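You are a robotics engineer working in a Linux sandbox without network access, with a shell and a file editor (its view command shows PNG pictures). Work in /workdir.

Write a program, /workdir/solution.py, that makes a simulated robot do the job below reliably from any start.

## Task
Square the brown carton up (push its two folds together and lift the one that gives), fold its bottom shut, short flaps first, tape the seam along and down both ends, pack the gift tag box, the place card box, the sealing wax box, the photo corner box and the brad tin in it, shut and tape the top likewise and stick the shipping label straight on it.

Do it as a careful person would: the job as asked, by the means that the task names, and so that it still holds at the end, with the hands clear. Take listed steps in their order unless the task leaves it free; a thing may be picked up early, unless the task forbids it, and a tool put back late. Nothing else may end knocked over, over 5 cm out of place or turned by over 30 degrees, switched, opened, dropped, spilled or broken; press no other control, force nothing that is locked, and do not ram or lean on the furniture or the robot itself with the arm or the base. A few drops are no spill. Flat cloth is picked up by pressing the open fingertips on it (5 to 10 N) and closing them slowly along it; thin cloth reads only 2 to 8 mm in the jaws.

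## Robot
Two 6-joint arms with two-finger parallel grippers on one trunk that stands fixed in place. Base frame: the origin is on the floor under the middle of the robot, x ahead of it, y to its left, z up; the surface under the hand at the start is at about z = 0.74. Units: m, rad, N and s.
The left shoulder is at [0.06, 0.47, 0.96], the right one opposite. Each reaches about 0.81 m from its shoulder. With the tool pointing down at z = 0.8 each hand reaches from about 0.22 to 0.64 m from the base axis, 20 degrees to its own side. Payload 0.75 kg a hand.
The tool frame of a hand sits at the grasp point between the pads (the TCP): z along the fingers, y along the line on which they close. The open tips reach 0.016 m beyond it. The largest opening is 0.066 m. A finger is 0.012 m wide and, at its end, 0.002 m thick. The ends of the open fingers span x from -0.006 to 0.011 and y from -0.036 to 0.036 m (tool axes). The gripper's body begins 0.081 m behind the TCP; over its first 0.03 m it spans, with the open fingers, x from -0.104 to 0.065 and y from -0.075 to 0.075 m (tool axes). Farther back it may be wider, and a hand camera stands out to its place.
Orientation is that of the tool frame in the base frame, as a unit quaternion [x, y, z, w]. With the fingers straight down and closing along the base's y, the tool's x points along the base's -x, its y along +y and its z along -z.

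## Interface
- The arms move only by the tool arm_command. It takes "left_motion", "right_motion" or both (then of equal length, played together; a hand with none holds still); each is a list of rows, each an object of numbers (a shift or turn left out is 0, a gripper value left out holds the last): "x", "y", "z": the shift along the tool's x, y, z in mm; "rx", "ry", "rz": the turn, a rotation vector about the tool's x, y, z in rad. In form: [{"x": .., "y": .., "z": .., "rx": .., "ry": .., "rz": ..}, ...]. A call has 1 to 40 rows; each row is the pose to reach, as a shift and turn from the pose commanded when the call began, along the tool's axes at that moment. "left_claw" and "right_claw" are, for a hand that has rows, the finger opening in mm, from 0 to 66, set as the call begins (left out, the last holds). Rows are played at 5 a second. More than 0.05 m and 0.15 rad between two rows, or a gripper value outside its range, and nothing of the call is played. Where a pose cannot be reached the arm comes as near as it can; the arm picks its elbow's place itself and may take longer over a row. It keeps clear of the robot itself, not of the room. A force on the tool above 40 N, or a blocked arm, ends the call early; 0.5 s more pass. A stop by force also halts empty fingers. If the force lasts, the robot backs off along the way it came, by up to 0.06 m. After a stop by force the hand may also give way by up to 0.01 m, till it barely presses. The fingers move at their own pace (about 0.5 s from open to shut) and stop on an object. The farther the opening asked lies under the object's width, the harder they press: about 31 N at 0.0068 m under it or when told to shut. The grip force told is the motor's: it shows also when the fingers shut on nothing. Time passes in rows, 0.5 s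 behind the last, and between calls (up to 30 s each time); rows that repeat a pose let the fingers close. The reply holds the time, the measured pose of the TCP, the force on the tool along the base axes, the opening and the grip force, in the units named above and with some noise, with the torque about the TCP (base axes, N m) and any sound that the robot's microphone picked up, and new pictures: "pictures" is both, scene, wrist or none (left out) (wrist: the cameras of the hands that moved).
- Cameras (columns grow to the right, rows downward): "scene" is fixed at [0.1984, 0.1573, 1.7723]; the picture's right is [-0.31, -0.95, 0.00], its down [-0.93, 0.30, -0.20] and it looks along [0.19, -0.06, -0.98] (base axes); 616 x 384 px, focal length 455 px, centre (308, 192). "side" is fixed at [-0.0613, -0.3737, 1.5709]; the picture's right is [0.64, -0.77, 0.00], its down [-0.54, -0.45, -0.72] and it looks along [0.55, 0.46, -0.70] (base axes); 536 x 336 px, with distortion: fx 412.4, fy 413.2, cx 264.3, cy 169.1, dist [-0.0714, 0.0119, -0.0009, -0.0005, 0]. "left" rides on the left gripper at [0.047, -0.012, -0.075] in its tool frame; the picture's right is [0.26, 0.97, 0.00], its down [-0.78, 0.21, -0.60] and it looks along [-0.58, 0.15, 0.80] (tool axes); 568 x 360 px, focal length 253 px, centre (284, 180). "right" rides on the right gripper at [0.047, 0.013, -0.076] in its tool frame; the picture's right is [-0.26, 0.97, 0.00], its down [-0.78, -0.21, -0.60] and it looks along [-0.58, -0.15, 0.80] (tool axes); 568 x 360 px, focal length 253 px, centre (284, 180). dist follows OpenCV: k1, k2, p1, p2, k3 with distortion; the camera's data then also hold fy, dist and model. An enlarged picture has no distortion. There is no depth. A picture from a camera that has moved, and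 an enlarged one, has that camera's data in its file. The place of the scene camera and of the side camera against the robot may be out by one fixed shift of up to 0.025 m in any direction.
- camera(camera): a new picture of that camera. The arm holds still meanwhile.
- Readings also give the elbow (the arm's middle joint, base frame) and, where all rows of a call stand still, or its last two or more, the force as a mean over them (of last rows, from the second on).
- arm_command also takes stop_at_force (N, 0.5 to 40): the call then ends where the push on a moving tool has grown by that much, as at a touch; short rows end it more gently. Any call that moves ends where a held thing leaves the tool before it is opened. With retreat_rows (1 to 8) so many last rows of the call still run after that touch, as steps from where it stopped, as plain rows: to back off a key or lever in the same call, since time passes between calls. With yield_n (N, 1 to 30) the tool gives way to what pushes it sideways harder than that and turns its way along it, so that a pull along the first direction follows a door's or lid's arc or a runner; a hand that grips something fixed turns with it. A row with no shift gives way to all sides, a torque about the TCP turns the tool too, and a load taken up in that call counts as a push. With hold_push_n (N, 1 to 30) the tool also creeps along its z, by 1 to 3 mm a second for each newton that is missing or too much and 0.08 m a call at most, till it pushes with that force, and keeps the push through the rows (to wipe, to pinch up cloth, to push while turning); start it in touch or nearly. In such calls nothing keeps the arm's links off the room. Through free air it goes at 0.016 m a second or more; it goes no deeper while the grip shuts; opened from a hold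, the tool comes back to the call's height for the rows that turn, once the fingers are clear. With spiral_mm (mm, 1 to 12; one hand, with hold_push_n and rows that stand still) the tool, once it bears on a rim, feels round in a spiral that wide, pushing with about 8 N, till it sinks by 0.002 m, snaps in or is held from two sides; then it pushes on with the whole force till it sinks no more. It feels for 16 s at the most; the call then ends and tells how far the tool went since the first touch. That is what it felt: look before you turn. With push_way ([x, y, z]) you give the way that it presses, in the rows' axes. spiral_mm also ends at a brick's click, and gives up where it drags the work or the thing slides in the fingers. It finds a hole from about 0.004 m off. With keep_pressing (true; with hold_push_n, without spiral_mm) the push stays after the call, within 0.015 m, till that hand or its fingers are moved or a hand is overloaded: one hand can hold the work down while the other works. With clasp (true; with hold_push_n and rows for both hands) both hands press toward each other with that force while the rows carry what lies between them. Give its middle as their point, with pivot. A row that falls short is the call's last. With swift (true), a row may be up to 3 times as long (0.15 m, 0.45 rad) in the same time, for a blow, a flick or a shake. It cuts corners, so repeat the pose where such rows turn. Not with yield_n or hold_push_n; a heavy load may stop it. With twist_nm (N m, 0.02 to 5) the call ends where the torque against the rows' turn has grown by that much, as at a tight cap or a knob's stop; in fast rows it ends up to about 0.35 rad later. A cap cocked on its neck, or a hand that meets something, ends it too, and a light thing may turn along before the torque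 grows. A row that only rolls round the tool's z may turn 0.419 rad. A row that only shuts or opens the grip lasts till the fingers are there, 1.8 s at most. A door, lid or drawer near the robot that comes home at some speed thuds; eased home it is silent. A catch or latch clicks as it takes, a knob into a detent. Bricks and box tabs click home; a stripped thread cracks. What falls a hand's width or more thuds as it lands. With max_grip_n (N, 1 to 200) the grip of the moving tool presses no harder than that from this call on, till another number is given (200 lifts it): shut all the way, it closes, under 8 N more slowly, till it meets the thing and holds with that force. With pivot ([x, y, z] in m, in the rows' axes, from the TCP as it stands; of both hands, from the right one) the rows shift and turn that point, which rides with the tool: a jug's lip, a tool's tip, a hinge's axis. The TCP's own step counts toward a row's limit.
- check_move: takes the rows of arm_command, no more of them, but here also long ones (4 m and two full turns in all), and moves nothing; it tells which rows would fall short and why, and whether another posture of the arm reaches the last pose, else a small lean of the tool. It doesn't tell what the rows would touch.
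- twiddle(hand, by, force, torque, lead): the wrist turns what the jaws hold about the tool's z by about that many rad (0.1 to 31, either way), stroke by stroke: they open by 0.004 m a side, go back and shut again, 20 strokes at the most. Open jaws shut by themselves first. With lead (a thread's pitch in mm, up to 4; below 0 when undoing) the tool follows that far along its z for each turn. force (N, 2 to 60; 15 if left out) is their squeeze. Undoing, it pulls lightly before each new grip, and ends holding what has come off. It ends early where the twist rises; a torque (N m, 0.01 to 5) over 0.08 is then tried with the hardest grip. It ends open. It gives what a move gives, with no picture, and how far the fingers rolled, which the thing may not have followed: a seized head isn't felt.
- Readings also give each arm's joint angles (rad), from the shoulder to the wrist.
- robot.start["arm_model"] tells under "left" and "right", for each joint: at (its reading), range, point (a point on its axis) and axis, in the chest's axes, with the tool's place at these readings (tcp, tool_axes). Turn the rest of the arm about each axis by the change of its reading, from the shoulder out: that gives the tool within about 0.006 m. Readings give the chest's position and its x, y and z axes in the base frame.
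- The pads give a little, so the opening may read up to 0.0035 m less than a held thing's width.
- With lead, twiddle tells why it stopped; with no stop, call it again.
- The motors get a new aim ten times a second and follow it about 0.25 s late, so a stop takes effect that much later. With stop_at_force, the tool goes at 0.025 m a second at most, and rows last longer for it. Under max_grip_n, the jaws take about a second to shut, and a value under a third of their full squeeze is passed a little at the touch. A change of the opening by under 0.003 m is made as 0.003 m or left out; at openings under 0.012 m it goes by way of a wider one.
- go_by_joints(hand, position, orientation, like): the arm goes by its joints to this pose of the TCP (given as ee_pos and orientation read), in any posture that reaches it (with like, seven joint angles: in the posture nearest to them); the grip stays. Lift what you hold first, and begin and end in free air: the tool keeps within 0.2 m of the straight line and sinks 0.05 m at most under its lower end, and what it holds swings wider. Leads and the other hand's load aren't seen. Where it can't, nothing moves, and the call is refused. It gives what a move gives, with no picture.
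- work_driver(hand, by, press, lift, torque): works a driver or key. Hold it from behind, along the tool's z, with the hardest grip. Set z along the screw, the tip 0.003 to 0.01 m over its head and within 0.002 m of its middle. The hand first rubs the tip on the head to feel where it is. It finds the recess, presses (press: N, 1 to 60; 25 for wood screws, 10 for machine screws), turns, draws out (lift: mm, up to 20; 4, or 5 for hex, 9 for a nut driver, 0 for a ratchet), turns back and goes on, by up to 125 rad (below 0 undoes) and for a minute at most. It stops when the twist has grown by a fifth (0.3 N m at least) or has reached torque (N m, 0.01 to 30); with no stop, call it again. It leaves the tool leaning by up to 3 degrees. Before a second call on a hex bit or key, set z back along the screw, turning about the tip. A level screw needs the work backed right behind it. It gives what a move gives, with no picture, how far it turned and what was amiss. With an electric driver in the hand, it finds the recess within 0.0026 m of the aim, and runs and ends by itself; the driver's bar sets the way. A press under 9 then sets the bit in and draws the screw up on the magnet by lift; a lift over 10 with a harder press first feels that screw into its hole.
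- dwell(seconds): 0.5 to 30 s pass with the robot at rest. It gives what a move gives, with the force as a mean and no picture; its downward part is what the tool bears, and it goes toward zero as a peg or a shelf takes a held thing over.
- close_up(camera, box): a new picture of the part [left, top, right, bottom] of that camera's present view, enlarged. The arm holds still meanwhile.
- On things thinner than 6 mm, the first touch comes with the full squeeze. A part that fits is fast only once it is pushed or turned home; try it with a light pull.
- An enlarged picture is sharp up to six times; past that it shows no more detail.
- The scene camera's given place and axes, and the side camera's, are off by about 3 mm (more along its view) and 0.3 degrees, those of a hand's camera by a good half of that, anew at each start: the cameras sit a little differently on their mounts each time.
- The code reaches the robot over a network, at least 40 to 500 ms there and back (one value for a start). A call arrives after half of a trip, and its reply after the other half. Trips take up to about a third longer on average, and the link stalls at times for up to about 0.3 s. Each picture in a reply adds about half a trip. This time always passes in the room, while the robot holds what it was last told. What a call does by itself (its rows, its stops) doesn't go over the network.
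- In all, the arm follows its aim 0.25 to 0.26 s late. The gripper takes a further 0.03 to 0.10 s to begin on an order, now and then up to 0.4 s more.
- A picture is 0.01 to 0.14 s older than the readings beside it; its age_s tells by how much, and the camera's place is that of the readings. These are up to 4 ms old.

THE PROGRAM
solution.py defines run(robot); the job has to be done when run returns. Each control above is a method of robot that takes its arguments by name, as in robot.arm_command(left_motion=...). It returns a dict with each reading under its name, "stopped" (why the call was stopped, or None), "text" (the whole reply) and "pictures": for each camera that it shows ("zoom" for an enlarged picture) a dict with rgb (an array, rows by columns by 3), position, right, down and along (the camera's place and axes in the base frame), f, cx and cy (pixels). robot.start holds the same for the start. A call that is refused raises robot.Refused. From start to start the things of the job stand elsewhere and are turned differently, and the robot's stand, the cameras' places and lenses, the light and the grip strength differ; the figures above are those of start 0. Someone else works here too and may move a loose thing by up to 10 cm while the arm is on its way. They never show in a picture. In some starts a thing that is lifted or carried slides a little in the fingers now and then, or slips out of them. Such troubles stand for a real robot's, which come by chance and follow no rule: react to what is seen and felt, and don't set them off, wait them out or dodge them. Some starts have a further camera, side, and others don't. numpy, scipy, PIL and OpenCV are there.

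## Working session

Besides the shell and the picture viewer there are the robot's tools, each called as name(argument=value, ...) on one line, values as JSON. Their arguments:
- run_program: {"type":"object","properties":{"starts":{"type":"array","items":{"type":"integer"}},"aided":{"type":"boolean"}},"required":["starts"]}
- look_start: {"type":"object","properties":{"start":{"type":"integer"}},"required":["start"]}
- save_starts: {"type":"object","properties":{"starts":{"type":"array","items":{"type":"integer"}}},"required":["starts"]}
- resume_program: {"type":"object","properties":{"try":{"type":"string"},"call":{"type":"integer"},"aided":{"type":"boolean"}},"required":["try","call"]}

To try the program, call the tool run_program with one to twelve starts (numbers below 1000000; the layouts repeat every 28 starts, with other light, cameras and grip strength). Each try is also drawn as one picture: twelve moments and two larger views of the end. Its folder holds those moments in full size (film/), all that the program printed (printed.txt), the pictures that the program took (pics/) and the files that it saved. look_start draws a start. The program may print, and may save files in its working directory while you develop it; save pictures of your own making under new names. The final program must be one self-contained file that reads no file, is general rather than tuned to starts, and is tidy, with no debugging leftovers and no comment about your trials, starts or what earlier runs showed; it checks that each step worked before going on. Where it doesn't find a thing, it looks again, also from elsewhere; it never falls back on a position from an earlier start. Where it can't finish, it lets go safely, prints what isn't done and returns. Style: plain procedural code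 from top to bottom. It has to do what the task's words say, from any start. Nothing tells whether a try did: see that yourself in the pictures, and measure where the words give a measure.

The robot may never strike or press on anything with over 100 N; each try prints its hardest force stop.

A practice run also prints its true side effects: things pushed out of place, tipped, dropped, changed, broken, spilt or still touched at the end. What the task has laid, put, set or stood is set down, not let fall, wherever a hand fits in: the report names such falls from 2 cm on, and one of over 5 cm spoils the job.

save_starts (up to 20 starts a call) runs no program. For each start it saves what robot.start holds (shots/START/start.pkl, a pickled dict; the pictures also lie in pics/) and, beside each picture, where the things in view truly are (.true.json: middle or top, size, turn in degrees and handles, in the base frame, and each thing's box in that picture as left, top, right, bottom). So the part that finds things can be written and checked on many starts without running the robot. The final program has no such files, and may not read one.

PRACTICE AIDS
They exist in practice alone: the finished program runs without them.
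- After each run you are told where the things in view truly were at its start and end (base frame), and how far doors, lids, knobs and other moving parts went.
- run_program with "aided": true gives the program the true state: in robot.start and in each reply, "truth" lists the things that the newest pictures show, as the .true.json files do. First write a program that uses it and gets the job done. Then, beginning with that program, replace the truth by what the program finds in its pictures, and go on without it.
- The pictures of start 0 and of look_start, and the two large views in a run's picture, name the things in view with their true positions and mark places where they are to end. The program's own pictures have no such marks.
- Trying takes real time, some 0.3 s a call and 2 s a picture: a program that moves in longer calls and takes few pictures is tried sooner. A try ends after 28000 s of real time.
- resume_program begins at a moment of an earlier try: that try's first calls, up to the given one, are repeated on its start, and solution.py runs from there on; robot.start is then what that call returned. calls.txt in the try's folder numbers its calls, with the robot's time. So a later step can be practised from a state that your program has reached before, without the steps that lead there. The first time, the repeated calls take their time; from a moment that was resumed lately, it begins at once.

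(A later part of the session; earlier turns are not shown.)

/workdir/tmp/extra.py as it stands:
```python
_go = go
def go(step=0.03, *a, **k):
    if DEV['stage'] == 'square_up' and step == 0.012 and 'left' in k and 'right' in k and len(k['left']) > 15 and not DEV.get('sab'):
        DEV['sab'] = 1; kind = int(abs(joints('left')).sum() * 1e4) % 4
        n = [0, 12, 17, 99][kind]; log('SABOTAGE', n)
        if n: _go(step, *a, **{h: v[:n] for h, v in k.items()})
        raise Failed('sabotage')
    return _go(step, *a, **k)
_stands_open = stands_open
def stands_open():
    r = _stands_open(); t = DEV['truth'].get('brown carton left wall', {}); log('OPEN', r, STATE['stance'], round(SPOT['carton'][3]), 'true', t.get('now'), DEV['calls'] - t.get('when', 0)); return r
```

```bash
cd /workdir && cp src/p5_carton.py tmp/p5_experiment.py && mv tmp/extra.py tmp/extra_sabotage.py && cp src_bak_183/p5_carton.py src/ && ./mk final && cmp solution.py runs/183_start191/solution.py && echo same && sed -n 1,300p src/p5_carton.py
```

```text
same


# ------------------------------------------------------------------ squaring and turning the carton

PLACE = {}      # where on the table each part of the job is done


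def come_near(ways, opening):
    """Bring both hands to the start of their ways, which is in free air."""
    for hand, way in ways.items():
        approach(hand, way)
    jaws(left=opening, right=opening)


def still_there(within=0.012):
    """See whether the carton has stayed where it was, and the hands near it did not have to leave for that look."""
    before, hands = SPOT['carton'], [aim(hand) for hand in SIDE]
    return apart(see_carton(untouched=True), before) < within and np.allclose(hands, [aim(hand) for hand in SIDE])


def come_to_carton(plan, opening):
    """Bring both hands to the start of the ways that the plan gives for the carton's spot, again if it is moved meanwhile."""
    for _ in range(4):
        ways = plan(SPOT['carton'][:3])
        come_near(ways, opening)
        if still_there():
            return ways
    raise Failed('the carton keeps being moved')


def span():
    return np.linalg.norm(fingertip('left') - fingertip('right'))


def rise(*hands, by=0.1):
    for hand in hands:
        push(hand, np.zeros(3))
    go(**{hand: shifted(aim(hand), by * Z) for hand in hands})


def nudge(hand, start, move, name):
    """Come down beside a thing with shut fingertips, and push them along this move."""
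    points = [start + 0.12 * Z, start, start + move, start + 0.6 * move + 0.12 * Z]
    ways = [[tip(p, tool(bearing(start - SHOULDER[hand]) + turn, tilt)) for p in points] for tilt in (5, 20, 35, 50) for turn in (0, -40, 40)]
    way = max(ways, key=lambda way: min(spare(hand, way, 0, (name,)), spare(hand, way[:2], 0), 0.08))
    if room(hand, way[1:2], 0) < -0.002:
        raise Failed(f'there is no room for a hand beside the {name}')
    approach(hand, way, 0)
    go(0.008, **{hand: way[1:3]})
    go(**{hand: way[3]})
    park(hand)


def clasp(spot, across, z, turned, off):
    """Both hands flat on the carton's end walls, so far off them, having turned it away from the robot by so much."""
    a = heading(spot[2])
    forth = rot(a, turned * DEG) @ heading(spot[2] - 90)
    poses = {}
    for hand, side in SIDE.items():
        R = frame(-side * a * np.cos(10 * DEG) + forth * np.sin(10 * DEG), forth)
        poses[hand] = pose(at(spot, side * (LENGTH / 2 + off), across, z) - R @ [-0.004, 0, 0.015], R)
    return poses


def clasp_spare(spot, across, z):
    ways = together([clasp(spot, across, z, 0, 0.02), clasp(spot, across, z, 0, -0.008), clasp(spot, across, 0.915, 90, 0)])
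    return min(spare(hand, way, 0.046, ('carton',)) for hand, way in ways.items())


def plan_middle():
    """Choose the place between the tray and the tape gun where the carton is turned over."""
    near = max(STATE['mat'][0] - MAT_SIZE[0] / 2 + 0.08, 0.4)
    spots = [np.array([x, SPOT['tray'][1] - y, 90]) for x in near + np.arange(0, 0.07, 0.02) for y in np.arange(0.24, 0.33, 0.01)]
    PLACE['middle'] = max(spots, key=lambda spot: clasp_spare(spot, 0, 0.853) - 0.5 * spot[0])


def floor_room(spot):
    """How far the carton would be from the other things if it stood at this spot."""
    a, b = (0.185, 0.123) if STATE['stance'] == 'flat' else (LENGTH / 2, BREADTH / 2)
    return clearance(apply(placed(spot), shell((-a, a), (-b, b), (0.745, 0.746), 0.03)), ('table', 'carton'))


def floor_path(goal):
    """Spots from the carton's place to the goal that keep it clear of the other things."""
    spot, t = SPOT['carton'][:3], np.linspace(0, 1, 9)[:, None]
    paths = [spot + (goal - spot) * np.minimum(1, t * pace) for pace in ([1, 1, 1], [1, 1, 2], [2, 2, 1])]
    return max(paths, key=lambda path: min(0.02, *map(floor_room, path[1:])))


def slide_flat(goal):
    """Press two fingertips on the flat carton and slide it to the goal."""
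    path, ways = floor_path(goal), {}
    for hand, side in SIDE.items():
        points = [at(step, 0.07 * side, 0, TABLE + 0.014) for step in path]
        points = [points[0] + 0.06 * Z, points[0] + 0.012 * Z] + points
        ways[hand] = choose(hand, [[touch(p, tool(bearing(points[6] - SHOULDER[hand]) + turn, tilt)) for p in points]
                                   for tilt in (25, 35, 45) for turn in (0, 20 * side)], 0, ('table', 'carton'))
        approach(hand, ways[hand])
    jaws(left=0, right=0)
    if not still_there():
        return
    go(**{hand: way[1] for hand, way in ways.items()})
    for hand in SIDE:
        push(hand, -6 * Z)
    go(0.008, **{hand: way[2] for hand, way in ways.items()})
    go(0.012, **{hand: way[3:] for hand, way in ways.items()})
    behind = {hand: (aim(hand) - actual(hand))[:3, 3] * [1, 1, 0] for hand in SIDE}
    go(0.012, **{hand: shifted(aim(hand), np.clip(behind[hand], -0.015, 0.015)) for hand in SIDE})
    rise(*SIDE, by=0.08)
    expect_carton('flat', goal)


def fold_tool(spot, hand, tilt, turn=0):
    return tool(spot[2] + 90 + 90 * SIDE[hand] + turn, tilt, -90 * SIDE[hand])


def folds(spot, angle, squeeze=0.0, slid=0.0, height=0.749, slopes=(0.2, 0.2)):
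    """Where the fingertips hold the two folds with the walls at this angle, if they aim into them by squeeze, at these slopes."""
    across, sunk = -0.025 - squeeze / 2, np.interp(angle, (20, 60, 100, 130), (0, 0.005, 0.005, 0))
    low = TABLE + np.interp(angle, (25, 70), (0.0025, 0.0055))
    high = max(height, 0.7435 - sunk + 0.15 * np.sin(angle * DEG))
    return dict(left=at(spot, 0.18 + slid - squeeze, across, low + squeeze * slopes[0]),
                right=at(spot, -0.042 + slid + squeeze - 0.15 * np.cos(angle * DEG), across, high + squeeze * slopes[1]))


def fold_ways(spot, hand, angle=0, wide=0.012):
    """Ways for a hand to come down beside its fold; the left one so wide of it."""
    p = folds(spot, angle, -0.012 * (angle > 0))[hand] + wide * (hand == 'left') * heading(spot[2])
    return [[tip(p + up * Z, fold_tool(spot, hand, tilt, turn)) for up in (0.08, 0.014, 0)]
            for turn in (0, 15 * SIDE[hand]) for tilt in ((33, 30) if hand == 'left' else (30, 26))]


def squaring_spare(spot):
    """What there is to spare in opening the carton out at this spot, and in clasping it afterward."""
    opened = np.r_[at(spot, 0.06 + drift_for(spot), 0, 0)[:2], spot[2]]
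    clasping = [spare(hand, [T], 0.046, ('carton',)) + 0.05 for hand, T in clasp(opened, 0, 0.853, 0, 0.02).items()]
    return [8 * floor_room(spot)] + clasping + [max(spare(hand, way[2:], 0, ('table', 'carton')) for way in fold_ways(spot, hand)[1::2])
                                                for hand in SIDE]


def drift_for(spot):
    """How far the carton is slid to the right while it opens, so that it ends up in the middle."""
    return np.clip(PLACE['middle'][1] - spot[1] - 0.07, -0.06, 0)


def open_out(height, wide):
    """Push the two folds together, lift the right one, which gives, and take it well over the top, as it springs back."""
    spot, start = SPOT['carton'][:3], SPOT['carton'][3] * (STATE['stance'] == 'lying')
    if start:
        spot = np.r_[at(spot, 0.075 * np.cos(start * DEG) - 0.07, 0, 0)[:2], spot[2]]
    a, drift, slopes = heading(spot[2]), drift_for(spot) * (start < 60), [0.2, 0.2]
    ways = {hand: choose(hand, fold_ways(spot, hand, start, wide), 0, ('table', 'carton'), 0.04) for hand in SIDE}
    high = choose('right', [[tip(folds(spot, angle, 0, drift)['right'], fold_tool(spot, 'right', 45, turn)) for angle in (90, 140)]
                            for turn in (0, -15, -30)], 0, ('carton',))[0]

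    def hands(angles, squeezes):
        stations = []
        for angle, squeeze in np.broadcast(angles, squeezes):
            points = folds(spot, angle, squeeze / 1000, drift * np.interp(angle, (60, 90), (0, 1)), height + 0.0008, slopes)
            lean = between(ways['right'][-1], high, np.interp(angle, (max(start, 30), 130), (0, 1)))
            stations.append(dict(left=tip(points['left'], ways['left'][-1][:3, :3]), right=tip(points['right'], lean[:3, :3])))
        return together(stations)

    def withdraw():
        go(0.006, **hands([0], -8))
        go(0.01, **{hand: [aim(hand) @ pose(-0.03 * Z), shifted(aim(hand) @ pose(-0.03 * Z), 0.06 * Z)] for hand in SIDE})

    approach('left', ways['left'])
    approach('right', ways['right'] + hands([90, 140], 0)['right'])
    jaws(left=0, right=0)
    if not still_there():
        return
    go(0.015, **{hand: way[1] for hand, way in ways.items()})
    let_down(0.005, left=ways['left'][2], right=hands([start], -12 * (start > 0))['right'][0])
    if not start:
        if fingertip('left')[2] > TABLE + 0.006:
            return rise(*SIDE, by=0.08)
        slopes[:] = min(0.2, 0.8 * sag('left', -a) - 0.2), 0.8 * sag('right', a) - 0.17
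        go(0.004, left=hands([0], 4)['left'])
        go(0.005, **hands([0], 14))
        for _ in range(2):
            miss = height + 0.0005 - fingertip('right')[2]
            if abs(miss) < 0.0016:
                break
            go(0.005, **hands([0], 2))
            slopes[1] += np.clip(miss / 0.014, -0.25, 0.25)
            down = hands([0], 0)['right'][0]
            go(0.005, right=[shifted(down, -0.003 * a), shifted(down, 0.014 * Z - 0.003 * a)])
            let_down(0.005, right=down)
            go(0.005, **hands([0], 14))
        flat, firm = span(), min(1, 29 / max(np.linalg.norm(STATE['readings'][hand + '_wrist_force']) for hand in SIDE))
        go(0.01, **hands([4, 6, 8, 10, 12, 15, 18, 21, 25], firm * np.array([15, 16, 17, 18, 18, 15, 12, 10, 8])))
        if not 0.004 < flat - span() < 0.015:
            go(0.01, **hands([15, 8, 3, 0], [10, 10, 10, 6]))
            return withdraw()
    expect_carton('lying', np.r_[at(spot, 0.06 + drift, 0, 0)[:2], spot[2]], wall=80)
    go(0.012, **hands(np.r_[np.arange(start or 29, 94, 3), 95], 4))
    go(0.02, left=[shifted(aim('left'), 0.01 * a + 0.03 * Z), shifted(aim('left'), 0.14 * a + 0.18 * Z)])
    go(0.015, right=hands([*range(100, 141, 5), 140, *range(135, 94, -5)], 2)['right']
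       + [shifted(hands([92], 0)['right'][0], 0.05 * Z - 0.02 * a)])


def stands_open():
    """See how the carton is: flat, partly open, or well open, which is what this tells."""
    if STATE['stance'] == 'lying':
        seen = see_carton(walls=(80, 55, 30, 8))
        if seen[3] > 10:
            return seen[3] > 70
        expect_carton('flat', seen)
    see_carton()
    return False


def square_up():
    plan_middle()
    x = PLACE['middle'][0]
    goal = best_plan(lambda spot: squaring_spare(spot) + [0.25 - 0.014 * abs(spot[2] - 90), 0.2 - 3 * abs(spot[0] - x)],
                     [(x + dx, SPOT['tray'][1] - y, turn) for dx in (-0.02, 0.01) for y in (0.32, 0.34) for turn in (84, 90, 96)],
                     [0.015, 0.01, 4])
    enough = min(0.04, min(squaring_spare(goal)) - 0.03)
    tries = STATE.setdefault('fold tries', [*zip((0.749, 0.749, 0.7503, 0.7477, 0.749, 0.7515, 0.7465, 0.749), (0.012, 0.018, 0.018, 0.012) * 2)])
    for _ in tries:
        if stands_open():
            return
        for _ in range(4 * (STATE['stance'] == 'flat')):
            if apart(SPOT['carton'], goal) < 0.008 or apart(SPOT['carton'], goal) < 0.03 and min(squaring_spare(SPOT['carton'][:3])) > enough:
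                break
            slide_flat(goal)
            see_carton()
        tries.append(tries.pop(0))
        open_out(*tries[-1])
        park()
    raise Failed('the carton did not open out')


def turn_over(stance, across, z, goal, goal_z, top, raised=0.0):
    """Clasp the carton by its end walls and give it a quarter turn into this stance. The goal is where the clasped points end up.

    A raised clasp is farther from the carton's middle and has the fingers closer together, so it is made firmer."""
    def plan(spot):
        lean = max(0, BREADTH / 4 * np.cos(SPOT['carton'][3] * DEG)) * (STATE['stance'] == 'lying')
        start = np.r_[at(spot, -lean, across, 0)[:2], spot[2]]
        end, firm = goal + 0.7 * raised * X, 0.4 * raised
        return together([clasp(start, 0, z + up, 0, off) for up, off in ((0.12, 0.036 + lean), (raised, 0.02 + lean), (0.7 * raised, -0.008))]
                        + [clasp(start + (end - start) * t / 90, 0, top + raised / 2, t, -0.008 - firm * t / 90) for t in range(0, 91, 5)]
                        + [clasp(end, 0, goal_z + up, 90, off) for up, off in ((0, -0.008 - firm / 2), (0, 0.025), (0.13, 0.04))])

    left, right = come_to_carton(plan, 0.046 - 0.8 * raised).values()
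    go(0.02, left=left[1], right=right[1])
    settle(*SIDE)
    if any(map(blocked, SIDE)):
        go(0.01, **{hand: aim(hand) @ pose(-0.02 * Z) for hand in SIDE})
        raise Failed('something is in the way beside the carton')
    go(0.005, left=left[2], right=right[2])
    try:
        go(0.015, left=left[3:-3], right=right[3:-3])
    finally:
        if span() > LENGTH - 0.008 and gap(aim('left'), left[2])[1] > 50 * DEG:
            expect_carton(stance, PLACE['middle'], np.zeros(4))
    go(0.008, left=left[-3:-1], right=right[-3:-1])
    go(left=left[-1], right=right[-1])
    park()
    see_carton()
    if STATE['stance'] != stance:
        raise Failed('the carton slipped out of the hands')


def shove(by):
    """Push the lying carton along the table with one hand's fingertips, so far to the left."""
    spot, hand = SPOT['carton'][:3], 'right' if by > 0 else 'left'
    side = SIDE[hand]
    wall = side * LENGTH / 2 - 0.06 * np.cos(SPOT['carton'][3] * DEG)
    way = choose(hand, [[tip(at(spot, wall + shift, 0, z), tool(spot[2] + 90 + 90 * side + turn, tilt))
                         for shift, z in ((0.025 * side, 0.92), (0.025 * side, 0.775), (by, 0.775), (by + 0.03 * side, 0.79), (by + 0.03 * side, 0.92))]
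                        for tilt in (40, 50) for turn in (0, 20 * side)], 0, ('carton',))
    approach(hand, way, 0)
    if still_there():
        go(0.02, **{hand: way[1]})
        go(0.01, **{hand: way[2:]})
        expect_carton('lying', np.r_[at(spot, by, 0, 0)[:2], spot[2]], wall=SPOT['carton'][3])
    park(hand)
    see_carton()


def stand_on_top():
    """Stand the carton on its top flaps. Where a hand would come down on something, the clasp is raised."""
    def clasping(check, z):
        return min(check(hand, [T], 0.046, ('carton',)) for hand, T in clasp(SPOT['carton'], 0, z, 0, 0.025).items())

    goal = PLACE['middle']
    if STATE['stance'] == 'lying':
        for _ in range(3):
            by = (goal - SPOT['carton'][:3])[:2] @ heading(SPOT['carton'][2])[:2]
            if abs(by) < 0.015 or clasping(spare, 0.875) > -0.02:
                break
            shove(by)
        turn_over('inverted', 0, 0.853, goal + [0.025, 0, 0], 0.864, 0.92, 0.015 * (clasping(room, 0.853) < 0.006))
    picture = look_at(around(goal, 0.24, 0.97), 0)
    lying, standing = (fit_carton([picture], stance, np.r_[goal, 85, np.zeros(4)], 0.12, 18) for stance in ('lying', 'inverted'))
    if lying[2] > standing[2]:
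```

```bash
cd /workdir && for d in runs/185_*; do echo == $d; grep -E "SABOTAGE|OPEN|not done|Not done|stop" $d/printed.txt | head -8 | cut -c1-170; done
```

```text
== runs/185_start120
== runs/185_start123
== runs/185_start130
== runs/185_start140
== runs/185_start142
== runs/185_start171
FAILED square_up square_up Failed stopped in row 4 (left hand): the force on the tool passed its limit at 40 N (th ['square_up:1464', 'open_out:1422', 'go:2784', 'go:445'
FAILED square_up square_up Failed stopped in row 2 (left hand): the force on the tool passed its limit at 40 N (th ['square_up:1464', 'open_out:1422', 'go:2784', 'go:445'
FAILED square_up square_up Failed stopped in row 2 (left hand): the force on the tool passed its limit at 40 N (th ['square_up:1464', 'open_out:1422', 'go:2784', 'go:445'
FAILED square_up square_up Failed stopped in row 3 (left hand): the force on the tool passed its limit at 40 N (th ['square_up:1464', 'open_out:1398', 'let_down:543', 'go
FAILED square_up square_up Failed stopped in row 3 (left hand): the force on the tool passed its limit at 40 N (th ['square_up:1464', 'open_out:1398', 'let_down:543', 'go
== runs/185_start179
== runs/185_start202
== runs/185_start67
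== runs/185_start97
```

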